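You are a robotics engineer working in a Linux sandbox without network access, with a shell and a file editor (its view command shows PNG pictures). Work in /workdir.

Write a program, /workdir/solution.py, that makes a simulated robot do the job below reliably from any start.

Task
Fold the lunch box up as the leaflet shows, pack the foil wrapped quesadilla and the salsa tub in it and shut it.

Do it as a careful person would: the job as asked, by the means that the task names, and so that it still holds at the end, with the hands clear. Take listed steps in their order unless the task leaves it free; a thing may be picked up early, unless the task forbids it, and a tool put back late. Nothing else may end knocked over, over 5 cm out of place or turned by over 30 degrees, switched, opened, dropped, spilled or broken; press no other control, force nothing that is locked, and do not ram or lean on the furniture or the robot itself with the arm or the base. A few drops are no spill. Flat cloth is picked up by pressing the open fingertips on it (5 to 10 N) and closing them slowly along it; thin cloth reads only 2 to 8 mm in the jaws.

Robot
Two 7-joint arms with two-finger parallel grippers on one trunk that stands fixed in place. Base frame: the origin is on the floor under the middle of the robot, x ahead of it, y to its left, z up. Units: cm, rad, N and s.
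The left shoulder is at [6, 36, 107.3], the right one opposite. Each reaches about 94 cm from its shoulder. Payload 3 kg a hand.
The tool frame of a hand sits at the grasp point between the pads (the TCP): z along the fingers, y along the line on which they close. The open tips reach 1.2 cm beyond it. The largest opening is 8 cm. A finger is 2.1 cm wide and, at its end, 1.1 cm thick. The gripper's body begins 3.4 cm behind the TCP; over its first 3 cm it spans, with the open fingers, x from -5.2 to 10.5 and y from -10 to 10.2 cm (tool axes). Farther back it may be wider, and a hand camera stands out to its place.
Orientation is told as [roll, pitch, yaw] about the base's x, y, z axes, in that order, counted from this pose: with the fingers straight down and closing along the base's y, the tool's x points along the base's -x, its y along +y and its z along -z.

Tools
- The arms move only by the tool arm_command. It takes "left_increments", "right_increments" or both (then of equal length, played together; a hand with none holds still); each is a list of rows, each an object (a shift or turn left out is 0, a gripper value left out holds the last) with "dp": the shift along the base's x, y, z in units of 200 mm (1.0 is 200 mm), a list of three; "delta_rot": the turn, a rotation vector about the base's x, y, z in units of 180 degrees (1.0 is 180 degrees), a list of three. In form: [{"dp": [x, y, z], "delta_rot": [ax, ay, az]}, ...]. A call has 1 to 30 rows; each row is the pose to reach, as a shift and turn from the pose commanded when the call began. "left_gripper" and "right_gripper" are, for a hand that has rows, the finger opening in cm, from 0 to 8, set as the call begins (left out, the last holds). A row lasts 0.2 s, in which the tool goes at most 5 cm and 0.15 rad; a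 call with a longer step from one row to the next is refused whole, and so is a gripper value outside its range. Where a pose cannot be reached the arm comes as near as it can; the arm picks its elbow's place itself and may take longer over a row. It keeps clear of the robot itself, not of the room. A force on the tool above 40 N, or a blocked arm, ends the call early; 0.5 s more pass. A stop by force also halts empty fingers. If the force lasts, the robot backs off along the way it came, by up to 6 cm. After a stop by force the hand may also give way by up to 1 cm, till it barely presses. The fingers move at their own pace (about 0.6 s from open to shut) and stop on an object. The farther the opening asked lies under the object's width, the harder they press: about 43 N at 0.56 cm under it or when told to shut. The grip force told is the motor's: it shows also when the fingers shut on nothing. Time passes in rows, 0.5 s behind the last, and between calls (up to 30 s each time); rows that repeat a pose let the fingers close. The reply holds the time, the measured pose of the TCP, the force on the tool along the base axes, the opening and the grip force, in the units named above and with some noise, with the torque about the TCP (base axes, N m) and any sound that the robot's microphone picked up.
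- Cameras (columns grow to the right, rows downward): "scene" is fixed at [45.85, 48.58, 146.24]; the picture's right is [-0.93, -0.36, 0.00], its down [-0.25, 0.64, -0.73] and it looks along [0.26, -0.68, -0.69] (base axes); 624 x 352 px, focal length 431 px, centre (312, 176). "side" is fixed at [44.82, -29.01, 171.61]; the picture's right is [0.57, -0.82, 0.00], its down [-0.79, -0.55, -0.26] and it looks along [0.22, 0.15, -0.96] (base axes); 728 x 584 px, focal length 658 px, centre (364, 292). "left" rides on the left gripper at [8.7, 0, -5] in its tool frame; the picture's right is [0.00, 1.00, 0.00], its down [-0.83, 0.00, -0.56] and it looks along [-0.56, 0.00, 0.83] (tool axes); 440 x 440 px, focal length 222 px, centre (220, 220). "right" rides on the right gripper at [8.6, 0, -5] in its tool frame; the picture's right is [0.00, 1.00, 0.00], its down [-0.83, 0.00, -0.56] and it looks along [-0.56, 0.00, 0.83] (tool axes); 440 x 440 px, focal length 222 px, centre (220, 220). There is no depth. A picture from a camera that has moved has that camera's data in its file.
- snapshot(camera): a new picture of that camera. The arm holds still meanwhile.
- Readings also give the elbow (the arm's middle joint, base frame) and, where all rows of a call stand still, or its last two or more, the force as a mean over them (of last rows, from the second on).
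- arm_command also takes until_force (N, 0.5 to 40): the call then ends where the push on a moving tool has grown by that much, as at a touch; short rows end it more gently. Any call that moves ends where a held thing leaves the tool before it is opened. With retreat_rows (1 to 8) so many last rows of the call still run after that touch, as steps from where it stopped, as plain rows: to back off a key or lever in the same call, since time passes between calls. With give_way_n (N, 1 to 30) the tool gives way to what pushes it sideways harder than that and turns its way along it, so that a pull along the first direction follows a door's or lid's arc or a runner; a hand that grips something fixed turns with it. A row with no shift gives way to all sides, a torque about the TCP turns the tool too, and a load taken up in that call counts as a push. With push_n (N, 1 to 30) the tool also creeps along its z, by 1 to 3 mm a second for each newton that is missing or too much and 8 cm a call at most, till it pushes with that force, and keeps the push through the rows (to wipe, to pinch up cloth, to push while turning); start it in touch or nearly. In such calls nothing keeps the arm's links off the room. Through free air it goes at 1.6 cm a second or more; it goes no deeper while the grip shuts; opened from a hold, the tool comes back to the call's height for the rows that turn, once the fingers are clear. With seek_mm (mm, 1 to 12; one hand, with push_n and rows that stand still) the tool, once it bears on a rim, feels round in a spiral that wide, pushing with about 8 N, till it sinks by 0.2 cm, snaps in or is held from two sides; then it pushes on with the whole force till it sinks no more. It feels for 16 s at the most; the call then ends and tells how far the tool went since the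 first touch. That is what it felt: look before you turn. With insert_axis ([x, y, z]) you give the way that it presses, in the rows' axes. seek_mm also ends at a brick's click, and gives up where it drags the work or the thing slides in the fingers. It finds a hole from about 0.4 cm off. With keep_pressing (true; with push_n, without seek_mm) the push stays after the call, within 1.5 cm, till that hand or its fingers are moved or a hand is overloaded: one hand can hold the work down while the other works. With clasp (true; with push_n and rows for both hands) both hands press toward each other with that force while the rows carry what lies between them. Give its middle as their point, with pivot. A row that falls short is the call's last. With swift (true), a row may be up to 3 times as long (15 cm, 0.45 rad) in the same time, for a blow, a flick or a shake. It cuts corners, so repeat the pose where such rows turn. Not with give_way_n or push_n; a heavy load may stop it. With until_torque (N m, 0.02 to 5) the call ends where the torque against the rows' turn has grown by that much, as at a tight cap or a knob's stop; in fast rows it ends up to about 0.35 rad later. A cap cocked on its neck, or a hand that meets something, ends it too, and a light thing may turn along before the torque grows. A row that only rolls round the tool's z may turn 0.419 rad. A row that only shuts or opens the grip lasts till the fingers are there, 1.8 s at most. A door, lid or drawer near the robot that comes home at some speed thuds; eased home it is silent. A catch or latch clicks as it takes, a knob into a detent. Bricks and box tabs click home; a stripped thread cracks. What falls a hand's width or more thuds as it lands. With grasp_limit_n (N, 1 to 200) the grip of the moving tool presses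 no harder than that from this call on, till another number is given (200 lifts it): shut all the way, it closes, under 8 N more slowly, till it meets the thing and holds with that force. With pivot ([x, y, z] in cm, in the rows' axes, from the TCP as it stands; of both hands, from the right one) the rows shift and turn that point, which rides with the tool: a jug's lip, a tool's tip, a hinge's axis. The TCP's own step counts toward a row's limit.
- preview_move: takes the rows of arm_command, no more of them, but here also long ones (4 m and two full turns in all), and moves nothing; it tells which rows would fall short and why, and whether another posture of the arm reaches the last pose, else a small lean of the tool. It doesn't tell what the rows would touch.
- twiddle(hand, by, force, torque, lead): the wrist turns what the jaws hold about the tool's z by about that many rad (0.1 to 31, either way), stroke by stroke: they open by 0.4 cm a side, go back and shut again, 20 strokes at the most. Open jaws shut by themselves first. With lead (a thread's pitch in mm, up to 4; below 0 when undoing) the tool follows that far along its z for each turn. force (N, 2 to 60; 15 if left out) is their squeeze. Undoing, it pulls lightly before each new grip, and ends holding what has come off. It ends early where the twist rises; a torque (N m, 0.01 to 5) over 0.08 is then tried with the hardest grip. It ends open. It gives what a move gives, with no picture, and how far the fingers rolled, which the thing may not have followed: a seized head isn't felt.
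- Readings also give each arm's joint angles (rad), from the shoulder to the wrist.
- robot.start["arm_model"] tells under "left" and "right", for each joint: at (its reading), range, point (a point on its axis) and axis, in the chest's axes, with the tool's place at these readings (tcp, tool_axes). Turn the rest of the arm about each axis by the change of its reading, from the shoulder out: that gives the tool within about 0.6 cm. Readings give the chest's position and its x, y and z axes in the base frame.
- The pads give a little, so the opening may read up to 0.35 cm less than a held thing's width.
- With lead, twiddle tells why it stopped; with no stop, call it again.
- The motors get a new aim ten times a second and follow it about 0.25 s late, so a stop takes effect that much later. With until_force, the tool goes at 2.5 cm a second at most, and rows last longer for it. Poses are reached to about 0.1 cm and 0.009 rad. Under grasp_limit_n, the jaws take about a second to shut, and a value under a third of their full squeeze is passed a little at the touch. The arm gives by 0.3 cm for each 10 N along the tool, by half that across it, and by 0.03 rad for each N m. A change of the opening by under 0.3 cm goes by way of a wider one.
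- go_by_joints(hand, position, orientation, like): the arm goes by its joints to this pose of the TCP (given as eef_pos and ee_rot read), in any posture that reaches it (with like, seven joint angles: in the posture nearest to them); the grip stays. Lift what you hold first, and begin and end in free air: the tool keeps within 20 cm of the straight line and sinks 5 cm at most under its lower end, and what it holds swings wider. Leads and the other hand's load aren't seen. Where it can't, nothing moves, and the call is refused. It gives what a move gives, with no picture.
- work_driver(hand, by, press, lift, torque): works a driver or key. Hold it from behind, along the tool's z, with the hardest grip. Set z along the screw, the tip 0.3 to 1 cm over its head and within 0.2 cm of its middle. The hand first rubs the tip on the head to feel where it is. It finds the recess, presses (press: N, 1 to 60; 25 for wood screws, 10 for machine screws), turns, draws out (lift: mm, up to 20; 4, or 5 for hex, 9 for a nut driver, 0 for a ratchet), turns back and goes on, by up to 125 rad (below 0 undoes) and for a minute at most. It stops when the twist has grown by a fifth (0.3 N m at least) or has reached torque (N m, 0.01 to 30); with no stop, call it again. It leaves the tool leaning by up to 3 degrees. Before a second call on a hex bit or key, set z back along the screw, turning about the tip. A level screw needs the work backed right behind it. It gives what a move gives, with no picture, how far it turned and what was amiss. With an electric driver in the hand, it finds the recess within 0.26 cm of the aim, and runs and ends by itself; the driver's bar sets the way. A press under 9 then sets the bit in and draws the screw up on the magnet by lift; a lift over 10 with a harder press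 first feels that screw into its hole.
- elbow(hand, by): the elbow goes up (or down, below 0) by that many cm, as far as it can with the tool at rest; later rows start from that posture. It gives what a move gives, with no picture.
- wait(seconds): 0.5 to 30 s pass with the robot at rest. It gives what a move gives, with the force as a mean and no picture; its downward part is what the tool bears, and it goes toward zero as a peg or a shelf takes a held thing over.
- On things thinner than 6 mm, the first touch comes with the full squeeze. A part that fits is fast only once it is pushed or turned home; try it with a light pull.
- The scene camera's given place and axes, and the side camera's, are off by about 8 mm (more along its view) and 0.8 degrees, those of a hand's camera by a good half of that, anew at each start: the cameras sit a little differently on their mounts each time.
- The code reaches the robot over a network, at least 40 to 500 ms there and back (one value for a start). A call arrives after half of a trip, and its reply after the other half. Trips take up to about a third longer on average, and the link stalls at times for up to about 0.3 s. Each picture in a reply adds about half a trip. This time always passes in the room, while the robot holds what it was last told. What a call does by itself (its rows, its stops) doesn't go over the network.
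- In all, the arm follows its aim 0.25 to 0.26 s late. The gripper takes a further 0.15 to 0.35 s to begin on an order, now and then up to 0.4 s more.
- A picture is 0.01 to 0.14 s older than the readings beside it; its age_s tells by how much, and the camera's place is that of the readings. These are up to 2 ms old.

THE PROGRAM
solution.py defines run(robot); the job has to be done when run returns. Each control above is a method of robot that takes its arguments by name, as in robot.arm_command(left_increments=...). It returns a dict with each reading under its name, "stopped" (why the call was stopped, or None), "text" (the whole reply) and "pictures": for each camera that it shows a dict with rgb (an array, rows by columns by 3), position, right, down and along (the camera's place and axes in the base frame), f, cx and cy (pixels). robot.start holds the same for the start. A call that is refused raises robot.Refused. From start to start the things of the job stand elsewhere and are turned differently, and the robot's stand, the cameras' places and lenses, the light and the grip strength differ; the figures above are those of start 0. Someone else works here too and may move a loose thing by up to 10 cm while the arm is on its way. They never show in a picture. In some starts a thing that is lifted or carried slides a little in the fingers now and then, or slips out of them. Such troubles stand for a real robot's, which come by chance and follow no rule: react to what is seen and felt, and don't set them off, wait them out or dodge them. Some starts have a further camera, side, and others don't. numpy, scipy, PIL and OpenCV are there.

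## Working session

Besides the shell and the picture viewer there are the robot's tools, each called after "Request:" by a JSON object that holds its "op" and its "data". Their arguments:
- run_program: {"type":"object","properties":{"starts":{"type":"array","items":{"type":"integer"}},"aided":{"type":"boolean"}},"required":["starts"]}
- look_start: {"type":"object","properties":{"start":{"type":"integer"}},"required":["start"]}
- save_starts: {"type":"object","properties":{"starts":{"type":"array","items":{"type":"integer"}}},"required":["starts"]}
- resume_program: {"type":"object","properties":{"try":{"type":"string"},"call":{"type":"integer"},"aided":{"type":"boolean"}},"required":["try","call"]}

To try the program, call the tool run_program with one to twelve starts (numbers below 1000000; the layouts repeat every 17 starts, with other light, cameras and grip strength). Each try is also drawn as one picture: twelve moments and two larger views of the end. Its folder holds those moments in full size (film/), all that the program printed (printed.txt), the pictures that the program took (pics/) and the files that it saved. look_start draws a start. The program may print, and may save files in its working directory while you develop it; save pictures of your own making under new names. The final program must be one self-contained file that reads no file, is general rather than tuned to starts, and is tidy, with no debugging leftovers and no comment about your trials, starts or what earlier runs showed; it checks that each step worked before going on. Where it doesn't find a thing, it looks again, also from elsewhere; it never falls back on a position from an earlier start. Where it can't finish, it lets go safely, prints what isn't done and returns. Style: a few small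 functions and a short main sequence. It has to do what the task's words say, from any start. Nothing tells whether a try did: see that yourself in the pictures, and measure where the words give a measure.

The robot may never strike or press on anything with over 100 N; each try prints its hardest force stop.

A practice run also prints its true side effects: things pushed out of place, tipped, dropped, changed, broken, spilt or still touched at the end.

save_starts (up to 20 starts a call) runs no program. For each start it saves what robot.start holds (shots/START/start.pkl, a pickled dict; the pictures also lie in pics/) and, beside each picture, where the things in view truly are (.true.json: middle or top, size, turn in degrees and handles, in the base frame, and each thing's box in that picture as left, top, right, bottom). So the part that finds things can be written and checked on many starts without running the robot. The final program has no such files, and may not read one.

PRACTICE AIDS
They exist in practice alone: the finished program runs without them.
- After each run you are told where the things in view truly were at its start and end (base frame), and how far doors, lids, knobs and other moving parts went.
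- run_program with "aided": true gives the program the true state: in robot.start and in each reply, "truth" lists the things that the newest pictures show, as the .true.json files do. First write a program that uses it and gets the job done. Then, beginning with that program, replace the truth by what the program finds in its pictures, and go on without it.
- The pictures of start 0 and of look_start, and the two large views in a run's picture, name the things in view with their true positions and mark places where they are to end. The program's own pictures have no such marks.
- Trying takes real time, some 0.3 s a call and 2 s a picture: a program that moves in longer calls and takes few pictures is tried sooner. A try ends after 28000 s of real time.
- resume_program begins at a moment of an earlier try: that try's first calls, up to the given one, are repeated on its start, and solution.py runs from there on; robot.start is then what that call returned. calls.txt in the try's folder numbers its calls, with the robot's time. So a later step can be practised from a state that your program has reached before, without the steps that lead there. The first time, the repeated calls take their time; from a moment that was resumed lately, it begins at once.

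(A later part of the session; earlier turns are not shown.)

```bash
cd /workdir; sed -n 1,400p src/d_steps.py
```

```text
# ---------------------------------------------------------------- fingers on the card

def face(crease, flat, up, a, r):
    """The point r from the crease on the outside of a panel that is folded by a, and the outside's normal."""
    normal = sind(a) * flat - cosd(a) * up
    return crease + r * (cosd(a) * flat + sind(a) * up) + .15 * normal, normal


def bearing(frame, contact, turn, gap=0., toward=None, overlap=0.):
    """The pose in which a fingertip bears on a panel: the one that lies toward a direction, or else both, shut."""
    point, normal = contact
    sides = (-1, 1) if toward is None else (np.sign(turn[:, 1] @ toward),)
    finger = np.array([(x, k * (gap / 2 + back * (1.1 + .41 * d)), 1.2 - d)
                       for k in sides for x in (-1, 1) for back in (0, 1) for d in (0, 1.6)])
    tip = np.array([0, np.mean(sides) * (gap / 2 + (1.1 + .41 * overlap if overlap else .55)), 1.2 - overlap])
    return frame.pose(point + normal * ((tip - finger) @ turn.T @ normal).max(), turn, tip)


def standing(frame, u, v, w, turn):
    """The pose with the fingertips over (u, v) and their lowest corner at w."""
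    return frame.pose((u, v, w + .9 * abs(turn[2, 0])), turn)


def on_front(frame, u, lean, fold, depth=2.2, tipped=0.):
    """The pose that grips the front wall at this fold, with the floor tipped up about its back crease."""
    foot, a = np.array([u, 5.27 - 10.54 * cosd(tipped), .15 + 10.54 * sind(tipped)]), fold + tipped
    return frame.pose(foot + (4.93 - depth) * np.array([0, -cosd(a), sind(a)]), rot(X, 90 - a) @ hand(0, lean))


def grip_card(arm):
    arm.stay(grip=0)
    check(.12 < arm.gap < .6, 'the card is not in the fingers')


def stand_on(arm, frame, u, v, turn, newtons):
    arm.reach(standing(frame, u, v, .8, turn))
    arm.press(newtons)


def lift_off(arm, height=0.):
    arm.shift(1.6 * Z, step=.5, jolts=1)
    if height:
        arm.shift(height * Z)


# ---------------------------------------------------------------- making room

# Pairs of places on the flat blank for two fingertips.
PRESS_POINTS = np.array([[(-12.5, 3, 0), (12.5, 3, 0)], [(0, -7.5, 0), (0, 17.5, 0)],
                         [(-12, -3, 0), (5, 16, 0)], [(12, -3, 0), (-5, 16, 0)]])


def feel_table(job):
    """Touches the blank at a handy place, which gives the table's height."""
    arm, points = job.right, job.box.frame.point(PRESS_POINTS.reshape(-1, 3))
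    x, y, _ = min(points, key=lambda point: np.hypot(point[0] - 48, point[1] + 20))
    arm.fly(job.at(x, y).pose((0, 0, 2), hand(0)), 10 * Z, 0)
    arm.stay(15, push_n=6)
    check(arm.force[2] > 2, 'the table was not felt')
    job.sight.table = arm.pose[0][2] - 1.5
    lift_off(arm)
    job.look(arm)


def get_bearings(job):
    """Finds the blank, then learns from it the table's height and how the cameras sit."""
    job.survey()
    job.sight.learn_wood(job.pictures)
    job.find_box(job.pictures, spread=180, calibrate=True)
    feel_table(job)
    job.find_box(job.pictures, spread=8, calibrate=True)
    job.edge, job.right_end = job.sight.table_sides(job.pictures)
    job.find_loose_food()


def grasp_turn(job, food):
    """The turn of the hand that closes across the food and keeps clear of the wall beside the table, or None."""
    wrist = [(6.5 * cosd(a), 6.5 * sind(a)) for a in range(0, 360, 30)]
    outline = np.array([(10.5, 0), *product((-3.2, 3.2), (-11, 11)), *wrist])

    def cost(camera):
        skew = abs(wrap(2 * (camera - food.frame.yaw))) / 2 if food is job.quesadilla else 0
        clear = food.frame.origin[1] + (outline @ hand(camera)[1, :2]).min() > job.right_end - .7
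        return skew / 15 + abs(camera - 180) / 200 if clear and skew < 20 else np.inf
    camera = min(range(96, 277), key=cost)
    return hand(camera) if cost(camera) < np.inf else None


def slide(arm, start, by, turn):
    """Shut fingertips come down on a thing's top and pull it along."""
    for height in (9, 2.6):
        arm.fly((start + height * Z, turn), grip=0)
    arm.stay(12, push_n=3)
    arm.shift(by, step=.3, push_n=3)
    lift_off(arm)
    arm.fly((start + by + 9 * Z, turn), rise=False)


def pick(job, food):
    """Takes the food by its upper part, so that the hand need not go deep into the box."""
    arm, off_middle = job.right, .7 if food is job.quesadilla else 0

    def pose(height, turn):
        return food.frame.point((0, 0, height)) + off_middle * turn[:, 0], turn

    def still_there():
        return job.sight.fills_outline(food, *job.snap(arm, gap=arm.gap))
    for _ in range(8):
        before, turn = food.frame.origin, grasp_turn(job, food)
        cramped = np.maximum((40, job.right_end + 12, 0) - before, 0)
        place, turn = pose(11, hand(100) if turn is None else turn)
        arm.fly((place + cramped, turn), 3 * Z, 7.4)
        job.find_food(food, job.snap(arm))
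        turn = grasp_turn(job, food)
        if np.linalg.norm(food.frame.origin - before) > 2.5:
            continue
        if turn is None:
            slide(arm, food.frame.point((0, 0, food.height)) - .8 * Y, 4 * Y, hand(96, -6))
            job.find_food(food, job.snap(arm))
            continue
        if not arm.feel(pose(11, turn)):
            job.right_end += .8
            continue
        arm.reach(pose(4, turn), step=3)
        if arm.feel(pose(food.height + .25, turn)) and still_there():
            arm.stay(3, grip=0, grasp_limit_n=15)
            if 3.5 < arm.gap < 5.2:
                job.carried = food
                return arm.shift(3 * Z, step=2)
            arm.stay(grip=7.4)
    raise Failed(f'the {food.name} is not in the fingers')


def carry_food(job, *path):
    for pose in path:
        job.right.move(pose, step=3)
        check(job.right.gap > 3, f'the {job.carried.name} slipped out')


def lower(job, *path):
    """Lowers the food until it stands. If it slips out on the way, the fingertips feel it lie there."""
    arm = job.right
    touched = not arm.feel(*path)
    low = arm.pose[0][2] < path[-1][0][2] + 1.3
    check(low and (touched or arm.gap > 3), f'the {job.carried.name} was not set down')
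    job.carried = None


def leave_food(arm):
    arm.stay(grip=arm.gap + .6, grasp_limit_n=200, jolts=1)
    arm.shift(4 * Z, step=1.5)


def lay_down(job):
    """Puts the carried food on a free place by the table's right end."""
    sight, food = job.sight, job.carried
    free = job.bare.copy()
    for other in job.others(food):
        sight.paint(free, other.outline, 0)
    y = max(job.right_end + 12, -43)
    room = cv2.distanceTransform(free, cv2.DIST_L2, 3)[:, np.searchsorted(sight.ys, y)] * sight.CELL
    x = sight.xs[(10 * np.minimum(room, 5) - abs(sight.xs - 52)).argmax()]
    food.frame = Frame((x, y, sight.table), 0)
    low, turn = food.frame.point((0, 0, food.height + .2)), hand(180)
    carry_food(job, (np.r_[x, y, job.right.aim[0][2]], turn), (low + 2 * Z, turn))
    lower(job, (low, turn))
    leave_food(job.right)
    job.right.shift(6 * Z)


def set_aside(job, food):
    """Moves food that lies within the sweep of the flaps out of it."""
    if food.outline[:, 1].max() > -36.5:
        pick(job, food)
        lay_down(job)
        job.find_food(food, job.snap(job.right))


def drag(job, goal):
    """Two fingertips pull the blank along. It slips under them, so they go a quarter farther than it should."""
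    start, middle = job.box.frame, np.array([0, 4, 0])
    turn = np.clip(1.25 * wrap(goal.yaw - start.yaw), -50, 50)
    shift = 1.25 * (goal.point(middle) - start.point(middle))

    def frame_at(f):
        yaw = start.yaw + f * turn
        return Frame(start.point(middle) + f * shift - rot(Z, yaw) @ middle, yaw)

    def azimuth(pair):
        return np.degrees(np.arctan2(*(pair[0] - pair[1])[1::-1]))

    def awkward(pair):
        nearest = min(frame_at(f).point(pair)[:, 0].min() for f in (0, 1))
        return abs(wrap(start.yaw + azimuth(pair) + turn / 2 - 82)) + 20 * max(0, job.edge + 3 - nearest)
    pair = min([*PRESS_POINTS, *PRESS_POINTS[:, ::-1]], key=awkward)

    def pose(arm, f, w):
        frame, point = frame_at(f), pair[job.arms.index(arm)]
        lean = np.clip(56 - frame.point(point)[0], 0, 18)
        upright = frame.axes @ hand(azimuth(pair) + 90 + 90 * arm.side)
        return Frame(frame.point(point), 0).pose((0, 0, w + sind(lean)), rot(Y, lean) @ upright)
    for arm in job.arms:
        arm.fly(pose(arm, 0, 8), grip=0, elbow_out=3 - 4 * arm.side)
    job.play({arm: [pose(arm, 0, .7)] for arm in job.arms}, step=2)
    job.play({arm: [arm.aim] * 5 for arm in job.arms}, push_n=5)
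    job.box.frame = frame_at(.5)
    with suppress(Failed):
        job.play({arm: [pose(arm, f, arm.aim[0][2] - pose(arm, 0, 0)[0][2]) for f in np.linspace(0, 1, 8)[1:]]
                  for arm in job.arms}, step=.7, push_n=5)
        job.box.frame = frame_at(.8)
    away = (0, .3), (0, .6), (0, 2), (0, 8), (5, 22)
    job.play({arm: [(arm.aim[0] + (0, -arm.side * out, up), arm.aim[1]) for out, up in away] for arm in job.arms})


def bring_to_edge(job):
    """Turns the blank in the open, then lays it with its front wall over the table's edge."""
    for _ in range(12):
        for arm in job.arms:
            job.view(arm)
        job.find_box(job.snap(*job.arms), ('front', 'back') if job.box.folds['front'] else ())
        goal, (u, v, _) = job.at(job.edge + 7.2, -9), job.at(job.edge + 7.2, -9).local(job.box.frame.origin)
        turn = abs(wrap(goal.yaw - job.box.frame.yaw))
        if turn < 4 and abs(u) < 1.5 and abs(v) < .8:
            return
        drag(job, goal if turn < 25 else job.at(max(job.edge + 13, 40), -11))
    raise Failed('the blank does not follow the fingers')


# ---------------------------------------------------------------- front and back walls

def lift_front(job):
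    """The right hand holds the blank down while a pad of the left lifts the overhanging wall, then grips it."""
    left, right = job.arms
    frame, turn = job.frame(left), rot(X, 17) @ hand(0, -8)

    def pad(a, overlap, bite, gap=7.):
        r = 4.93 - bite
        edge = face(np.array([6.1, -5.27, .15]), -Y, Z, a, r)[0]
        return frame.pose(edge + overlap * rot(X, 17) @ -Z, turn, (0, -np.sign(turn[1, 1]) * gap / 2, 1.2))
    left.fly(pad(0, -3.5, -2.5), 6 * Z, 7, elbow_out=7)
    right.fly(standing(job.frame(right), 6, 5.8, 4, hand(0, -6)), 4 * Z, 8, elbow_out=None if job.edge < 33 else 7)
    right.reach(standing(job.frame(right), 6, 5.8, .8, hand(0, -6)))
    left.reach(*[pad(0, 1.2, bite) for bite in (-1.5, -.6, .4)], step=.5)
    right.press(26)
    job.box.frame = Frame(frame.point((0, .5, 0)), frame.yaw)
    frame = job.frame(left)
    lifting = (0, 1.2, 0), (12, 1.2, .2), (25, 1.2, .15), (40, 1.63, .1), (60, 2.2, .1)
    left.move(*[pad(a, *keyed(a, lifting)) for a in (3, 7, 12, 18, 25, 32, 39, 46, 53, 60, 67)], step=1)
    for gap in (4.5, 2):
        left.move(pad(69, 2.2, 0, gap), grip=gap)
    right.ease_off(15)
    left.move(pad(69, 2.2, 0, .3), grip=0, jolts=1)
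    check(.12 < left.gap < .9, 'the front wall is not in the fingers')
    job.holder = left


def raise_front(job):
    """Creases the back wall by tipping the floor up, and folds the front wall far over so that it stays up."""
    left, right = job.arms
    bring_to_edge(job)
    lift_front(job)
    frame, turn = job.frame(right), hand(270, 30)

    def wall(fold, tipped=0):
        return on_front(frame.of(left), 6.1, -8, fold, tipped=tipped)
    lift_off(right)
    right.move(*[standing(frame, 11.4, *place) for place in ((12, 3, hand(0)), (12, 3, turn), (7.8, 1.5, turn))])
    stand_on(right, frame, 11.4, 7.8, turn, 14)
    left.move(*[wall(69 - a, a) for a in (*range(0, 69, 4), *range(60, 19, -5))], step=1.5)
    lift_off(right)
    right.move(standing(frame, 11.4, 10, 8, turn), standing(frame, 11.4, 20, 14, turn))
    left.move(*[wall(a, 4) for a in (65, 80, 90, 100, 108, 115, 108, 100)], step=1.5)
    nearer = np.clip(frame.origin[0] - 45.7, 0, 2) * -X
    left.move(*[(wall(a, 4)[0] + f * nearer, wall(a, 4)[1]) for a, f in ((90, .4), (80, .8), (68, 1))], step=1)
    job.box.frame = Frame(frame.origin + nearer, frame.yaw)
    release(job, 4.2)
    job.look(right, dict(front=60, back=19))
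    check(job.box.folds['front'] > 40, 'the front wall does not stay up')


def raise_back(job):
    """The left hand pins a side flap while the right sweeps the lid, and with it the back wall, far over."""
    left, right = job.arms
    left.fly(standing(job.frame(left), 17, 0, 4, hand(0, -8)), 7 * Z, 6, elbow_out=5)
    stand_on(left, job.frame(left), 17, 0, hand(0, -8), 20)
    frame = job.look(right, dict(front=job.box.folds['front'], back=max(job.box.folds['back'], 19)))
    crease, turn, start = np.array([3.5, 5.27, .15]), hand(270, 20), job.box.folds['back']
    check(start > 9, 'the lid does not stand off the table')

    def by_edge(a, overlap, behind=0):
        return frame.pose(face(crease + behind * Y, Y, Z, a, 19.7)[0], turn, (1, 0, 1.2 - overlap))

    def by_face(a, r=None):
        r = r or np.interp(a, (75, 110, 140), (17.7, 16, 12))
        return frame.pose(face(crease, Y, Z, a, r)[0], turn, (1, 0, 1.2))
    overlap = np.clip(19.7 * sind(start) - 1.5, 1.5, 4)
    right.fly(frame.offset(by_edge(start, 0), (8, 0, 12)), grip=0)
    right.fly(by_edge(start, -3, 1.5), 5 * Z)
    right.move(by_edge(start, overlap, 1.5))
    right.move(*[by_edge(a, np.interp(a, (start, 70), (overlap, 2))) for a in np.linspace(start, 70, 12)],
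               *[by_face(a) for a in range(75, 141, 5)], step=2.5)
    right.move(by_face(146), step=.5)
    right.move(*[by_face(a) for a in range(140, 64, -5)], by_face(65, 23), step=3)
    lift_off(left, 9)
    job.look(right, dict(front=60, back=70, lid=0))
    check(job.box.folds['back'] > 55, 'the back wall does not stay up')


# ---------------------------------------------------------------- ears and side walls

# Grips on the front wall: the place along it, the hand's lean, the wall's fold, the depth and the elbow's place.
CARRYING, LEANING, UPRIGHT = (5.2, -4, 80, 2.2, 7), (5.2, -29, 82, 2.2, None), (3.6, -2, 80, 2.2, 8)
LOCKED = (4.2, -33, 88, 1.8, -2)


def release(job, gap=2.5):
    if job.holder:
        job.holder.let_go(7, gap)
        job.box.folds['front'] = 88 if job.grip is LOCKED else 62
        job.holder = job.grip = None


def swing_front(job, fold):
    """Turns the holder about the front crease till the wall stands at this fold."""
    frame, (p, R) = job.box.frame, job.holder.aim
    crease, turn = frame.point((0, -5.27, .15)), frame.axes @ rot(X, job.box.folds['front'] - fold) @ frame.axes.T
    job.holder.move((crease + turn @ (p - crease), turn @ R), turn=.06)
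    job.box.folds['front'] = fold


def take_hold(job, arm, grip):
    (u, lean, fold, depth, *posture), frame = grip, job.frame(arm)
    first, via, gap = (fold, frame.axes @ (5, -5, 4), 3) if grip is LOCKED else (76, 3 * Z, 6)
    arm.fly(on_front(frame, u, lean, first, -1), via, gap, *posture)
    arm.reach(on_front(frame, u, lean, first, depth), step=2)
    if gap > 3:
        arm.stay(grip=3)
    grip_card(arm)
    arm.shift(max(arm.force[2] - 2, 0) / 33 * Z)
    job.holder, job.grip, job.box.folds['front'] = arm, grip, first
    swing_front(job, fold)


def carry_box(job, goal):
    start, (p, R) = job.box.frame, job.holder.aim
    end = goal.point(start.local(p)), goal.axes @ start.axes.T @ R
    job.holder.move((p + .4 * Z, R), goal.offset(end, .4 * Z), step=2.5, turn=.08)
    job.holder.move(end, step=.2)
    job.box.frame = goal


def hold_box(job, arm, grip, place):
    """Has the arm hold the box by its front wall at this place. Returns the box's frame for the other arm."""
    goal = job.at(*place)

    def off():
        return np.linalg.norm(job.box.frame.origin - goal.origin) + abs(wrap(job.box.frame.yaw - goal.yaw)) / 3
    for _ in range(4):
        if (job.holder, job.grip) != (arm, grip):
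            release(job)
            job.park(arm.other)
            job.look(arm, {crease: job.box.folds[crease] for crease in ('front', 'back')})
            take_hold(job, arm, grip if grip is LOCKED or off() < 4 else CARRYING)
        if off() > 2.5:
            carry_box(job, goal)
        if job.grip is grip:
            frame = job.look(arm.other, dict(back=job.box.folds['back']))
            if off() < 2.5:
                return frame
    raise Failed('the box does not stay at its place')


# For each angle of an ear: the hand's camera, lean and roll, and the finger's place along and up the ear.
BACK_EAR_PAD = ((-18, 5, -30, 0, 4.2, 2.8), (0, 0, -30, 0, 4.1, 2.8), (30, -15, -30, 8, 3.8, 2.7),
                (60, -65, -30, 15, 3.6, 2.7), (90, -75, -28, 20, 3.6, 2.8))
BACK_EAR = ((40, -80, -31, 12, 3.6, 2.8), (80, -88, -31, 14, 3.5, 2.8), (120, -95, -26, 20, 3.3, 3),
            (168, -98, -23, 23, 3.1, 3))
FRONT_EAR = ((0, -20, -22, 0, 3.3, 2.2),)
FRONT_EAR_LOCKED = ((0, -30, -22, 10, 3.3, 2.6), (70, -60, -22, 20, 3.3, 2.8))


def on_ear(job, arm, wall, a, table, gap=0.):
    camera, lean, roll, r, up = keyed(a, table)
    k, fold = (1 if wall == 'back' else -1), job.box.folds[wall]
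    if table is BACK_EAR:
        lean += .35 * (88 - fold) * np.clip(a / 60 - 1, 0, 1)
    contact = face(np.array([8, k * (5.27 + up * cosd(fold)), .15 + up * sind(fold)]), X, rot(X, k * fold) @ Z, a, r)
    return bearing(job.frame(arm), contact, hand(camera, lean, roll), gap, contact[1] if gap else None)


def start_back_ear(job, arm):
    """A pad reaches in behind the ear, under the lid's wing, and turns it out to where shut fingers can get at it."""
    frame = job.frame(arm)
    path = [on_ear(job, arm, 'back', a, BACK_EAR_PAD, 7) for a in (-18, *range(-10, 101, 10), *range(90, 49, -10))]
    arm.fly(frame.offset(path[0], (5, 0, 3)), 5 * Z, 7, elbow_out=4 - 6 * arm.side)
    arm.move(frame.offset(path[0], (2.5, 0, .5)), path[0], step=3)
    arm.move(*path[1:], frame.offset(path[-1], (2, 0, 5.5)), step=1.5)
    job.box.folds[arm.name + ' back ear'] = 50
```

```bash
cd /workdir; sed -n 401,760p src/d_steps.py
```

```text
def fold_ear(job, arm, wall, table, start, top, **posture):
    """Folds an ear over to top; it springs back to about half of that."""
    frame = job.frame(arm)
    path = [on_ear(job, arm, wall, a, table) for a in np.linspace(start, top, 16)]
    first = frame.offset(path[0], (0, -1.2 * (start == 0), 0))
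    arm.fly(frame.offset(first, (3, 0, 6)), grip=0, **posture)
    arm.move(frame.offset(first, (1, 0, 4)), first, step=3)
    arm.move(*path, *path[-3:], step=1.2)
    back = [on_ear(job, arm, wall, a, table) for a in np.linspace(top, .42 * top, 8)]
    arm.move(*back, frame.offset(back[-1], (1, 0, 5)), step=2.5)
    job.box.folds[f'{arm.name} {wall} ear'] = .51 * top


def on_flap(a, r, v):
    return face(np.array([8.33, v, .15]), X, Z, a, r)


def crease_flap(job, arm, folds, top):
    """The holder lifts the box so that a finger gets under the side flap's end, which is then folded up to top."""
    frame, holder, turn, usual = job.frame(arm), job.holder, hand(0, -28), job.box.folds['front']
    swing_front(job, folds[0])
    p, R = holder.aim

    def lifted(f):
        return p + 4.3 * f * Z, frame.axes @ rot(-Y, 6 * f) @ frame.axes.T @ R

    def under(point, overlap):
        return frame.pose(point, turn, (-1, 0, 1.2 - overlap))

    def by_edge(a, overlap, out=0):
        return under((8.33 + 10.75 * cosd(a) + out, -3, .15 + 10.75 * sind(a)), overlap)
    holder.move(lifted(1), step=1)
    arm.fly(under((21, -3, 6.3), -2), 3 * Z, 0, elbow_out=4 - 6 * arm.side)
    arm.move(under((21, -3, 6.3), 3.5), under((19.7, -3, 6.3), 3.5), step=2)
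    fractions = np.linspace(0, 1, 8)
    job.play({arm: [under((19.5 - 2.9 * f ** 1.5, -3, 6.3 + .8 * f), 3.3) for f in fractions],
              holder: [lifted(1 - f) for f in fractions]}, step=.7)
    arm.move(*[by_edge(a, np.interp(a, (40, 70), (3.3, 2))) for a in range(45, 71, 5)], step=1.5)
    swing_front(job, folds[1])
    over = [bearing(frame, on_flap(a, 9, -3), turn) for a in np.linspace(72, top, 6)]
    arm.move(*over, *over[::-1], by_edge(60, 2), by_edge(50, 2), by_edge(42, 2, 1.5), by_edge(42, -5, 1.5), step=1.5)
    swing_front(job, usual)
    job.look(arm, {arm.name + ' side': 45, 'back': job.box.folds['back']})
    check(job.box.folds[arm.name + ' side'] > 30, 'the side flap does not stay up')


def roll_in(job, arm):
    """One finger stands the side flap up and rolls it over the ears, then the other closes on it from outside."""
    frame = job.frame(arm)

    def inner_wall(a):
        rim = min(.75 * a, 70)
        crease = np.array([8.33 - .7 * sind(rim), -.7, 5.24 + .7 * cosd(rim)])
        contact = face(crease, Z, -X, a, np.interp(a, (90, 145), (3.5, 3.4)))
        return bearing(frame, contact, hand(270, 0, np.interp(a, (40, 100), (20, 4))), 5, -X)
    job.clicks, start = 0, min(job.box.folds[arm.name + ' side'] - 6, 46)
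    up = [bearing(frame, on_flap(a, 10.75, -.7), hand(270, 0, 20), 5, -X, 1.6) for a in np.linspace(start, 90, 8)]
    arm.fly(frame.offset(up[0], 1.5 * X), 6 * Z, 5, elbow_out=1 - 3 * arm.side)
    arm.move(*up, step=1.5)
    arm.move(*[inner_wall(a) for a in range(10, 141, 10)], step=1)
    arm.move(frame.pose((8, -.7, 1.9), hand(270, 0, 2)), step=.5)
    for gap in (3.2, 1.4):
        arm.stay(grip=gap)


def click_home(job, arm):
    """Pinches the double wall and presses on its rim with the palm. Tells whether the tabs clicked into the floor."""
    arm.reach(job.frame(arm).pose((8, -.7, 1.15), hand(270)), step=.3)
    arm.stay(3, grip=.85)
    arm.stay(14, push_n=28)
    arm.stay(3, grip=3)
    if job.clicks < 2:
        arm.shift(1.7 * Z)
        arm.stay(grip=1.4)
        return False
    arm.stay(10, push_n=28)
    arm.shift(8 * Z)
    locked = [f'{arm.name} {panel}' for panel in ('side', 'rim', 'inner', 'front ear', 'back ear')]
    job.box.folds.update(dict.fromkeys(locked, 90), front=88, back=88)
    return True


FIRST_PLACE, SECOND_PLACE, LAST_PLACE = (53, -10), (54, -17), (48, -5)


def fold_right_ears(job):
    arm = job.right
    hold_box(job, job.left, LEANING, FIRST_PLACE)
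    if job.box.folds['right back ear'] < 30:
        start_back_ear(job, arm)
    fold_ear(job, arm, 'front', FRONT_EAR, 0, 165, elbow_out=-2)
    job.look(arm, dict(back=job.box.folds['back']))
    fold_ear(job, arm, 'back', BACK_EAR, 30, 165, elbow_out=-12, twist=2)
    job.view(arm, rise=False)
    job.look(arm, dict(back=job.box.folds['back']), ('right front ear', 'right back ear'), fly=False)


def crease_right_flap(job):
    hold_box(job, job.left, LEANING, FIRST_PLACE)
    crease_flap(job, job.right, (78, 72), 112)


def fold_left_ears(job):
    arm = job.left
    hold_box(job, job.right, UPRIGHT, FIRST_PLACE)
    fold_ear(job, arm, 'front', FRONT_EAR, 0, 145, elbow_out=10)
    job.look(arm, dict(back=job.box.folds['back']), ['left front ear'])


def lock_right_side(job):
    """The left hand keeps both walls upright, by the back wall and the front ear, while the right rolls its side in.

    The rim only drops between the walls when the front wall leans out a little, so the left hand eases off for that.
    """
    left, right = job.arms
    frame = hold_box(job, right, UPRIGHT, FIRST_PLACE)

    def clamp(u, v, w):
        return frame.pose((u, v, w), hand(180, 75), (-1.05, 4, 1.2))
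    swing_front(job, 90)
    left.fly(clamp(14, 11, 7.5), 4 * Z, 8, elbow_out=4)
    left.move(clamp(8.6, 11, 6.2), clamp(8.6, 6.4, 6.2), step=1.5)
    left.reach(clamp(8.1, 5.55, 5.6), step=.6)
    left.bear_down(15)
    release(job)
    job.holder = left
    job.look(right, {'front': 92, 'back': 87, 'right side': job.box.folds['right side']})
    check(min(job.box.folds['front'], job.box.folds['back']) > 81, 'the walls are not held upright')
    roll_in(job, right)
    for newtons in (2.9, 2, 15, 1.4, 15, 5):
        left.ease_off(newtons)
        if click_home(job, right):
            left.shift(1.5 * Z, step=.5)
            left.move(frame.offset(left.aim, (7, 1, 1)), frame.offset(left.aim, (10, 1, 9)))
            job.holder = None
            return
        left.bear_down(15)
    raise Failed('the tabs did not click home')


def crease_left_flap(job):
    arm = job.left
    hold_box(job, job.right, LOCKED, SECOND_PLACE)
    if job.box.folds['left back ear'] < 30:
        start_back_ear(job, arm)
    fold_ear(job, arm, 'back', BACK_EAR, 35, 163, elbow_out=None)
    fold_ear(job, arm, 'front', FRONT_EAR_LOCKED, 55, 168, elbow_out=10)
    job.look(arm, folded=('left front ear', 'left back ear'))
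    crease_flap(job, arm, (88, 88), 88)


def lock_left_side(job):
    """The tabs drag on the floor here, so the hand first pinches them into place with a slight lift."""
    arm = job.left
    hold_box(job, job.right, LOCKED, SECOND_PLACE)
    roll_in(job, arm)
    release(job)
    arm.shift(.4 * Z, step=.1, grip=.85)
    arm.stay(grip=1.4)
    check(any(click_home(job, arm) for _ in range(5)), 'the tabs did not click home')


# ---------------------------------------------------------------- packing and shutting

def place_box(job):
    """Carries the open box to where both hands can get at it from the sides."""
    hold_box(job, job.left, LOCKED, LAST_PLACE)
    release(job)


def pack(job, food):
    """The quesadilla goes right up to the back wall, which leaves room for the tuck flap in front of it."""
    arm, (u, v, w) = job.right, (2.1, .1, 1.2) if food is job.quesadilla else (-2.5, -.3, 2.3)
    if food in job.packed:
        return
    job.view(job.left, 17.5)
    pick(job, food)
    turn = hand(270)
    carry_food(job, job.frame(arm).pose((20, -1, 4), turn))
    frame = job.look(job.left, fly=False).of(arm)
    carry_food(job, *[frame.pose(place, turn) for place in ((15, -.9, 7.5), (u, -.9, 7.5))])
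    lower(job, *[frame.pose(place, turn) for place in ((u, -.9, w + .6), (u, v, w + .5), (u, v, w))])
    job.packed.append(food)
    leave_food(arm)
    arm.move(frame.pose((u, -2, 9), turn), frame.pose((22, -3, 9), turn))


HINGE = np.array([0, 5.53, 5.18])


def along_lid(a):
    return np.array([0, -sind(a), cosd(a)])


def fold_wing(job, arm):
    """From the side, one finger turns the lid's wing in, and both then pinch it flat against the lid."""
    frame, turn = job.frame(arm), hand(180, 70)
    crease = HINGE + 6.5 * along_lid(-3) + 7.2 * X
    path = [bearing(frame, face(crease, X, -Y, a, 3), turn, 4, -Y) for a in (*range(0, 91, 10), *range(99, 136, 9))]
    arm.fly(frame.offset(path[0], (5, 1.2, 0)), 6 * Z, 4, elbow_out=2 - 2 * arm.side)
    arm.move(frame.offset(path[0], 1.2 * Y), *path, step=1.5)
    arm.move(*[frame.pose(crease + (-2.5, -.2, 0), turn)] * 6, step=.5, grip=0, grasp_limit_n=15)
    check(.35 < arm.gap < 2.2, 'the wing is not in the fingers')
    job.holder, job.box.folds[arm.name + ' wing'] = arm, 103


def leave_wing(job, arm):
    arm.stay(grip=5, grasp_limit_n=200)
    arm.move(job.frame(arm).offset(arm.aim, (8, 0, 1)), step=2)


def astride(frame, lid, flap, roll):
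    """One finger on the lid and the other on its tuck flap, which that sets to the given fold."""
    turn = rot(X, roll) @ hand(0, -8)
    reach = 10.17 + .15 * np.tan(np.radians(flap / 2)) - 3.5 * sind(flap - 90 + lid - roll) / sind(flap)
    place = HINGE + X + reach * along_lid(lid) + .15 * along_lid(lid - 90)
    return frame.pose(place, turn, (0, np.sign(turn[1, 1]) * 1.75, 1.2))


# For each angle of the lid: the tuck flap's fold and the hand's roll.
SHUTTING = (-3, 110, -30), (60, 112, 15), (68, 110, 14), (76, 100, 9), (84, 92, 3), (91.5, 90, 0)


def fold_wings(job):
    left, right = job.arms
    frame = job.look(left, dict(lid=job.box.folds['lid']))
    top = [frame.pose(HINGE + 3.5 * X + r * along_lid(-3), hand(0, -12)) for r in (15.6, 11.6)]
    left.fly(top[0], 3 * Z, 4, elbow_out=5)
    left.move(top[1], step=2)
    grip_card(left)
    fold_wing(job, right)
    left.let_go(5, 4)
    left.move(frame.offset(left.aim, 18 * X))
    fold_wing(job, left)
    leave_wing(job, right)


def tuck_lid(job):
    """The right hand folds the tuck flap and leads it in behind the front wall; the left holds lid, then box, still."""
    left, right = job.arms
    if job.holder is not left:
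        check(job.box.folds['lid'] < 20, 'the lid hangs half open')
        fold_wing(job, left)
    frame = job.look(right, dict(lid=0))
    crease, turn = HINGE + X + 10.17 * along_lid(-3), rot(X, -30) @ hand(0, -8)
    contacts = [face(crease, along_lid(-3), along_lid(87), a, 3.3) for a in range(0, 101, 10)]
    path = [bearing(frame, contact, turn, 3.5, -Y) for contact in contacts]
    right.fly(frame.offset(path[0], 1.5 * Y), 5 * Z, 3.5)
    right.move(*path, astride(frame, *SHUTTING[0]), step=1.5)
    leave_wing(job, left)

    def rim(u, w):
        return job.frame(left).pose((u, -1, w), hand(180, 80), (-1.05, 0, 1.2))

    def close(*angles):
        right.move(*[astride(frame, a, *keyed(a, SHUTTING)) for a in angles], step=1.2)
    left.move(rim(15, 10), rim(8.3, 7), step=2.5)
    left.reach(rim(8.15, 5.9))
    left.bear_down(12)
    close(*range(0, 51, 5))
    left.find_aim()
    left.move(*[frame.of(left).offset(left.aim, by) for by in ((0, 0, .4), (.3, 0, .8), (8, 0, 3))], step=2)
    close(55, 60, 63, 66, 69, 72, 76, 80, 84, 88, 90)
    lift_off(right, 8)
    left.move(frame.of(left).offset(left.aim, (2, 0, 16)))
    job.holder = None


def see_lid_down(job):
    box = job.box
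    job.view(job.right)
    guesses = [(box.frame, {**box.folds, 'lid': a, 'tuck': 90}) for a in (92, 60, 40, 20, 0)]
    match = job.sight.best_fit(box, job.snap(job.right), (), guesses)
    check(match > .5 and box.folds['lid'] > 70, 'the lid sprang open')


def shut_lid(job):
    """Tucks the lid in, presses it down, feels its height and sees that it stays."""
    arm = job.right
    if job.box.folds['lid'] < 70:
        tuck_lid(job)
    see_lid_down(job)
    arm.fly(job.frame(arm).pose((0, -3.2, 7.5), hand(0, -8)), 4 * Z, 0)
    arm.stay(14, push_n=8)
    height = arm.pose[0][2] - 1.2 - job.sight.table
    lift_off(arm)
    check(height < 5.7, 'the lid is not right down')
    see_lid_down(job)


# ---------------------------------------------------------------- the job

def clear_hands(job):
    """Frees both hands from the box, the one that holds it last, takes them up and apart and puts down any food."""
    if job.right.gap < 3:
        job.carried = None
    arms = sorted(job.arms, key=lambda arm: arm is job.holder)
    job.holder = job.grip = None
    for arm in arms:
        laden = job.carried and arm is job.right
        arm.find_aim()
        with suppress(Failed):
            if not laden:
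                arm.stay(grip=np.clip(4.5, arm.gap + .6, arm.gap + 2.5) if arm.gap > .12 else 0, grasp_limit_n=200)
            arm.shift(Z, step=.5, jolts=1)
            arm.shift(-6 * arm.aim[1][:, 2], step=2)
            arm.rise(job.sight.table + (10 if laden else 24))
    for arm in arms:
        with suppress(Failed):
            arm.shift(-arm.side * np.clip(16 + arm.side * (arm.aim[0][1] + 10), 0, 12) * Y)
    if job.carried:
        lay_down(job)


def recover(job):
    """Lets go and looks the table over afresh."""
    clear_hands(job)
    if job.edge:
        job.survey()
        creases = 'front', 'back', 'lid', 'left side', 'right side'
        check(job.sight.find_again(job.box, job.pictures, creases), 'the box is not in sight')
        job.find_loose_food()


def attempt(job, step, *arguments):
    """Does a step, with three more tries if it fails. Returns None, or the last problem."""
    problem = None
    for _ in range(4):
        try:
            if problem:
                recover(job)
            return step(job, *arguments)
        except Failed as failure:
            problem = failure
    return problem


def run(robot):
    job = Job(robot)
    steps = [(get_bearings,), *[(set_aside, food) for food in job.food], (raise_front,), (raise_back,),
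             (fold_right_ears,), (crease_right_flap,), (fold_left_ears,), (lock_right_side,),
             (crease_left_flap,), (lock_left_side,), (place_box,), *[(pack, food) for food in job.food],
             (fold_wings,), (shut_lid,)]
    for number, step in enumerate(steps):
        problem = attempt(job, *step)
        if problem:
            with suppress(Failed):
                clear_hands(job)
            print(f'Stopped: {problem}. Not done:', ', '.join(s[0].__name__.replace('_', ' ') for s in steps[number:]))
            return
    print('The lunch box is folded, packed and shut.')
```

```bash
cd /workdir; sed -n '/^== 10 /,$p' runs/098_start80/log.txt | sed -E 's/\?//g; s/the commanded pose.*\|/|/' | awk '/^\[/{n=substr($1,2)+0} n<=345 || (n>=385 && n<=425)' | sed -E 's/LBE=[0-9]+ LFE=[0-9]+ //; s/RBE=.*RWT=[0-9]+//' | cut -c1-230
```

```text
== 10 lock_left_side t 578.2
[314] hold_box:15 | BW=86 FW=87 LOW=38  @54.0,-17.1,-90
[315] hold_box:15 | BW=86 FW=87 LOW=38  @54.0,-17.1,-90
   FIT hold_box:15 lunch box q=0.90 err [-0.11  0.15 -0.02] 0.7 prior [-0.1   0.14] back 88/86
[316] roll_in:11 l[15.1 2.0 24.2] F[0.3 0.8 0.2] g4.98 | BW=86 FW=87 LOW=38  @54.0,-17.1,-90
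[317] roll_in:11 l[22.6 -0.8 10.2] F[-0.5 -0.0 0.1] g4.98 r[4.7 -5.4 4.2] F[-0.8 0.5 1.2] g0.25 | BW=86 FW=87 LOW=38  @54.0,-17.0,-90
[318] roll_in:11 l[22.7 -0.8 4.3] F[-0.3 0.3 -0.6] g4.98 | BW=86 FW=87 LOW=38  @54.0,-17.1,-90
[319] roll_in:12 l[12.4 -0.7 9.0] F[0.6 0.4 1.3] g4.98 | BW=86 FW=87 LIW=3 LOW=86 LWT=4  @54.0,-17.1,-90
[320] roll_in:13 l[8.1 -0.7 4.4] F[-1.4 0.6 2.4] g5.02 r[4.6 -5.4 4.2] F[-3.2 0.0 0.7] g0.25 | BW=86 FW=87 LIW=34 LOW=90 LWT=98  @54.0,-17.0,-90
[321] roll_in:14 l[8.0 -0.6 3.0] F[-0.2 -0.3 1.8] g5.00 | BW=86 FW=87 LIW=50 LOW=90 LWT=98  @54.0,-17.0,-90
[322] roll_in:16 l[7.9 -0.6 3.0] F[-2.5 -0.3 -0.1] g3.24 r[4.7 -5.4 4.2] F[-4.2 -0.2 0.6] g0.25 | BW=86 FW=87 LIW=60 LOW=89 LWT=98  @54.0,-16.9,-90
[323] roll_in:16 l[7.8 -0.5 3.2] F[-2.7 -1.4 2.8] g1.53 r[4.6 -5.5 4.2] F[-2.8 0.6 0.5] g0.25 | BW=86 FW=87 LIW=92 LOW=89 LWT=78  @54.0,-16.9,-89
[324] release:2 l[7.8 -0.4 3.2] F[-1.1 -0.6 2.5] g1.53 r[4.8 -5.5 4.2] F[0.2 -0.8 -0.4] g2.47 | BW=86 FW=87 LIW=92 LOW=89 LWT=78  @54.0,-16.8,-89
[325] release:2 l[7.8 -0.4 3.2] F[1.0 0.2 3.7] g1.53 r[8.7 -5.8 10.1] F[-0.0 -1.2 0.6] g2.47 | BW=86 FW=87 LIW=92 LOW=89 LWT=78  @54.0,-16.8,-89
[326] lock_left_side:6 l[8.1 -0.5 3.5] F[0.5 -0.2 -0.1] g0.86 | BW=86 FW=87 LIW=109 LOW=90 LWT=71  @54.0,-17.1,-89 tilt2
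[327] lock_left_side:7 l[7.9 -0.6 3.5] F[-0.0 0.9 -1.1] g1.39 | BW=86 FW=87 LIW=108 LOW=90 LWT=70  @54.1,-16.9,-89
[328] click_home:2 l[7.9 -0.7 2.4] F[0.4 -0.2 -0.3] g1.39 | BW=86 FW=87 LIW=108 LOW=90 LWT=70  @54.1,-16.9,-89
[329] click_home:3 l[8.0 -0.5 2.4] F[0.3 0.6 0.5] g0.92 | BW=86 FW=87 LIW=109 LOW=90 LWT=72  @54.0,-17.0,-89
[330] click_home:4 l[8.0 -0.4 1.8] F[6.7 -6.3 28.0] g0.94 | BW=86 FW=87 LIW=88 LOW=90 LWT=92  @54.1,-17.2,-89 heard: click, click
[331] click_home:5 l[8.0 -0.4 2.0] F[1.4 -0.2 0.6] g3.05 | BW=86 FW=87 LIW=88 LOW=89 LWT=91  @54.1,-17.2,-89
[332] click_home:10 l[7.9 -0.5 2.0] F[-1.2 0.8 3.1] g3.05 | BW=86 FW=87 LIW=87 LOW=89 LWT=92  @54.3,-17.3,-89
   STOP stopped in row 4 (left hand): the force on the tool passed its limit at 40 N (the readings are from after the stop); the commanded | 
   FAILED check:2 stopped in row 4 (left hand): the force on the tool passed its limit at 40 N (the readings are from after the stop); the commanded pose is now the measured one
[333] clear_hands:11 l[7.9 -0.5 2.0] F[0.4 -0.5 3.4] g4.56 | BW=86 FW=87 LIW=87 LOW=89 LWT=92  @54.3,-17.3,-89
[334] clear_hands:12 l[7.9 -0.4 2.7] F[-0.4 0.4 0.3] g4.56 r[8.1 -6.0 10.0] F[0.6 -0.5 0.3] g2.47 | BW=86 FW=87 LIW=87 LOW=89 LWT=92  @54.3,-17.3,-89
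[335] clear_hands:13 l[8.0 -0.5 8.8] F[0.5 0.6 -0.1] g4.56 | BW=86 FW=87 LIW=87 LOW=89 LWT=92  @54.3,-17.3,-89
[336] clear_hands:14 l[8.0 -0.5 11.9] F[0.7 0.7 -0.4] g4.56 | BW=86 FW=87 LIW=87 LOW=89 LWT=92  @54.3,-17.3,-89
[337] clear_hands:14 l[8.1 -0.5 16.0] F[1.1 0.1 -0.7] g4.56 | BW=86 FW=87 LIW=87 LOW=89 LWT=92  @54.3,-17.3,-89
[338] clear_hands:14 l[8.1 -0.5 20.1] F[0.1 0.0 -1.5] g4.56 | BW=86 FW=87 LIW=87 LOW=89 LWT=92  @54.3,-17.3,-89
[339] clear_hands:14 l[8.1 -0.6 24.1] F[0.5 1.0 0.0] g4.56 | BW=86 FW=87 LIW=87 LOW=89 LWT=92  @54.3,-17.3,-89
[340] clear_hands:11 r[8.1 -6.0 10.0] F[0.5 -0.5 -0.4] g4.48 | BW=86 FW=87 LIW=87 LOW=89 LWT=92  @54.3,-17.3,-89
[341] clear_hands:12 r[8.1 -5.9 11.1] F[-0.1 -1.0 0.2] g4.48 | BW=86 FW=87 LIW=87 LOW=89 LWT=92  @54.3,-17.3,-89
[342] clear_hands:13 r[11.4 -6.4 16.1] F[0.0 0.9 0.6] g4.48 | BW=86 FW=87 LIW=87 LOW=89 LWT=92  @54.3,-17.3,-89
[343] clear_hands:14 l[8.2 -0.5 24.0] F[0.2 -0.1 -1.1] g4.56 r[11.6 -6.4 20.0] F[0.2 -0.1 0.1] g4.48 | BW=86 FW=87 LIW=87 LOW=89 LWT=92  @54.3,-17.3,-89
[344] clear_hands:14 l[8.2 -0.5 24.0] F[-0.1 1.1 -0.4] g4.56 r[11.6 -6.5 24.2] F[0.2 0.9 -0.1] g4.48 | BW=86 FW=87 LIW=87 LOW=89 LWT=92  @54.3,-17.3,-89
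[345] clear_hands:17 l[20.1 -0.4 24.0] F[-0.4 -0.7 0.3] g4.56 r[11.6 -6.5 24.2] F[-0.4 0.3 1.1] g4.48 | BW=86 FW=87 LIW=87 LOW=89 LWT=92  @54.3,-17.3,-89
[385] roll_in:16 l[8.1 -0.7 3.0] F[0.7 -0.5 0.3] g1.42 | BW=86 FW=87 LIW=87 LOW=89 LWT=92  @54.4,-17.3,-90
[386] release:2 r[4.8 -5.4 4.4] F[-0.7 0.0 -0.6] g2.47 | BW=86 FW=87 LIW=87 LOW=89 LWT=92  @54.4,-17.3,-90
[387] release:2 r[8.5 -5.9 10.1] F[-0.3 -0.6 0.5] g2.47 | BW=86 FW=87 LIW=87 LOW=89 LWT=92  @54.4,-17.3,-90
[388] lock_left_side:6 l[8.0 -0.7 3.4] F[0.2 -0.3 -0.3] g0.96 | BW=86 FW=87 LIW=88 LOW=90 LWT=92  @54.5,-17.2,-89 tilt1
[389] lock_left_side:7 l[8.1 -0.6 3.4] F[0.1 -0.8 -0.9] g1.36 | BW=86 FW=87 LIW=88 LOW=89 LWT=92  @54.5,-17.3,-89
[390] click_home:2 l[8.1 -0.6 2.3] F[-0.3 0.5 0.2] g1.36 | BW=86 FW=87 LIW=88 LOW=89 LWT=92  @54.5,-17.3,-89
[391] click_home:3 l[8.0 -0.6 2.3] F[0.3 0.2 -0.2] g0.96 | BW=86 FW=87 LIW=89 LOW=90 LWT=92  @54.5,-17.2,-89
[392] click_home:4 l[8.0 -0.6 1.9] F[7.5 -8.7 28.6] g0.96 r[8.3 -6.2 10.2] F[0.3 -0.2 0.3] g2.47 | BW=86 FW=87 LIW=89 LOW=90 LWT=92  @54.6,-17.4,-89
[393] click_home:5 l[8.0 -0.6 2.0] F[1.5 -0.7 3.5] g3.04 r[8.2 -6.3 10.1] F[-0.6 -0.4 -1.1] g2.47 | BW=86 FW=87 LIW=89 LOW=90 LWT=92  @54.7,-17.5,-89
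[394] click_home:7 l[8.1 -0.8 2.0] F[0.6 0.2 -0.2] g3.04 | BW=86 FW=87 LIW=89 LOW=89 LWT=90  @54.6,-17.4,-89
[395] click_home:8 l[8.1 -0.8 2.1] F[-0.5 0.3 -0.1] g1.43 | BW=86 FW=87 LIW=89 LOW=89 LWT=90  @54.6,-17.4,-89
[396] click_home:2 l[8.1 -0.7 2.3] F[0.3 0.8 0.7] g1.43 | BW=86 FW=87 LIW=89 LOW=89 LWT=90  @54.6,-17.3,-89
[397] click_home:2 | BW=86 FW=87 LIW=89 LOW=89 LWT=90  @54.6,-17.3,-89
[398] click_home:3 l[8.0 -0.7 2.3] F[-0.4 -0.2 0.2] g0.95 | BW=86 FW=87 LIW=90 LOW=90 LWT=91  @54.6,-17.2,-89
[399] click_home:4 l[8.0 -0.7 1.9] F[7.5 -7.7 30.8] g0.95 r[8.3 -6.3 10.2] F[0.7 0.6 0.2] g2.47 | BW=86 FW=87 LIW=90 LOW=90 LWT=91  @54.7,-17.4,-89
[400] click_home:5 l[8.0 -0.6 2.0] F[-0.8 0.2 1.9] g3.04 r[8.2 -6.3 10.1] F[-0.8 0.1 -0.1] g2.47 | BW=86 FW=87 LIW=88 LOW=89 LWT=91  @54.7,-17.5,-89
[401] click_home:7 l[8.3 -0.8 2.2] F[-0.8 -0.0 0.5] g3.04 | BW=86 FW=87 LIW=88 LOW=89 LWT=91  @54.7,-17.5,-89
[402] click_home:8 l[8.2 -0.8 2.2] F[0.1 -0.3 -0.4] g1.43 | BW=86 FW=87 LIW=88 LOW=89 LWT=91  @54.7,-17.4,-89
[403] click_home:2 l[8.1 -0.9 2.4] F[1.5 -0.2 0.1] g1.43 | BW=86 FW=87 LIW=88 LOW=89 LWT=91  @54.7,-17.3,-89
[404] click_home:2 l[8.1 -0.8 2.3] F[-0.2 -0.2 0.3] g1.43 | BW=86 FW=87 LIW=88 LOW=89 LWT=91  @54.7,-17.3,-89
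[405] click_home:3 l[8.0 -0.8 2.3] F[0.4 -0.3 -1.0] g0.96 | BW=86 FW=87 LIW=90 LOW=90 LWT=91  @54.7,-17.2,-89
[406] click_home:4 l[8.0 -0.6 1.8] F[7.1 -5.4 29.5] g0.96 r[8.3 -6.3 10.2] F[-0.6 -0.1 0.4] g2.47 | BW=86 FW=87 LIW=89 LOW=90 LWT=91  @54.7,-17.4,-89
[407] click_home:5 l[8.0 -0.6 2.0] F[1.1 0.1 0.0] g3.04 r[8.2 -6.3 10.1] F[0.8 0.5 -0.6] g2.47 | BW=86 FW=87 LIW=89 LOW=89 LWT=90  @54.7,-17.5,-89
[408] click_home:7 l[8.2 -0.7 2.0] F[-0.1 -0.9 -1.0] g3.04 | BW=86 FW=87 LIW=89 LOW=89 LWT=90  @54.7,-17.4,-89
[409] click_home:8 l[8.1 -0.7 2.0] F[-0.6 0.1 -0.6] g1.45 | BW=86 FW=87 LIW=89 LOW=89 LWT=90  @54.7,-17.3,-89
[410] click_home:2 l[8.0 -0.9 2.4] F[0.6 0.0 -0.1] g1.45 | BW=86 FW=87 LIW=89 LOW=89 LWT=90  @54.7,-17.3,-89
[411] click_home:2 l[8.1 -0.8 2.3] F[-0.4 0.8 0.1] g1.45 | BW=86 FW=87 LIW=89 LOW=89 LWT=90  @54.7,-17.3,-89
[412] click_home:3 l[8.0 -0.8 2.3] F[-0.4 -0.2 -1.0] g0.98 | BW=86 FW=87 LIW=90 LOW=90 LWT=90  @54.7,-17.2,-89
[413] click_home:4 l[8.0 -0.7 1.9] F[6.0 -5.8 25.1] g0.98 r[8.4 -6.3 10.2] F[-0.6 0.6 0.1] g2.47 | BW=86 FW=87 LIW=90 LOW=90 LWT=91  @54.7,-17.3,-89
[414] click_home:5 l[8.1 -0.8 2.0] F[-0.1 -0.6 2.0] g3.05 r[8.3 -6.5 10.1] F[-0.1 0.1 0.3] g2.47 | BW=86 FW=87 LIW=89 LOW=89 LWT=90  @54.9,-17.4,-89
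[415] click_home:7 l[8.1 -1.0 2.1] F[0.1 -0.6 0.5] g3.05 | BW=86 FW=87 LIW=89 LOW=89 LWT=90  @54.8,-17.3,-89
[416] click_home:8 l[8.1 -1.0 2.2] F[-0.5 -0.6 -0.4] g1.44 | BW=86 FW=87 LIW=89 LOW=89 LWT=90  @54.8,-17.3,-89
[417] click_home:2 l[8.1 -0.8 2.4] F[-0.0 1.1 0.6] g1.44 | BW=86 FW=87 LIW=89 LOW=89 LWT=90  @54.8,-17.3,-89
[418] click_home:2 l[8.1 -1.0 2.3] F[0.1 -0.2 -0.2] g1.44 | BW=86 FW=87 LIW=89 LOW=89 LWT=90  @54.8,-17.3,-89
[419] click_home:3 l[8.1 -1.0 2.3] F[0.6 -0.7 0.6] g0.90 | BW=86 FW=87 LIW=91 LOW=90 LWT=90  @54.8,-17.2,-89
[420] click_home:4 l[7.9 -1.0 2.3] F[5.9 -5.4 26.8] g0.90 r[8.4 -6.6 10.2] F[-0.3 -0.3 0.7] g2.47 | BW=86 FW=87 LIW=91 LOW=90 LWT=90  @55.0,-17.3,-89
[421] click_home:5 l[8.0 -1.0 2.3] F[-0.2 0.1 -0.1] g3.02 r[8.3 -6.7 10.1] F[-0.3 -0.5 -0.1] g2.47 | BW=86 FW=87 LIW=90 LOW=89 LWT=89  @55.1,-17.4,-89
[422] click_home:7 l[8.2 -1.2 2.5] F[-0.4 0.6 0.2] g3.02 | BW=86 FW=87 LIW=90 LOW=89 LWT=89  @55.1,-17.4,-89
[423] click_home:8 l[8.2 -1.2 2.5] F[0.2 -0.2 -0.2] g1.39 | BW=86 FW=87 LIW=90 LOW=89 LWT=89  @55.1,-17.4,-89
   FAILED check:2 the tabs did not click home
[424] clear_hands:11 l[8.2 -1.2 2.5] F[0.8 -0.4 -0.4] g3.91 | BW=86 FW=87 LIW=90 LOW=89 LWT=89  @55.1,-17.4,-89
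[425] clear_hands:12 l[8.2 -1.4 3.5] F[-0.5 0.1 -0.2] g3.91 | BW=86 FW=87 LIW=90 LOW=89 LWT=89  @55.1,-17.4,-89
```

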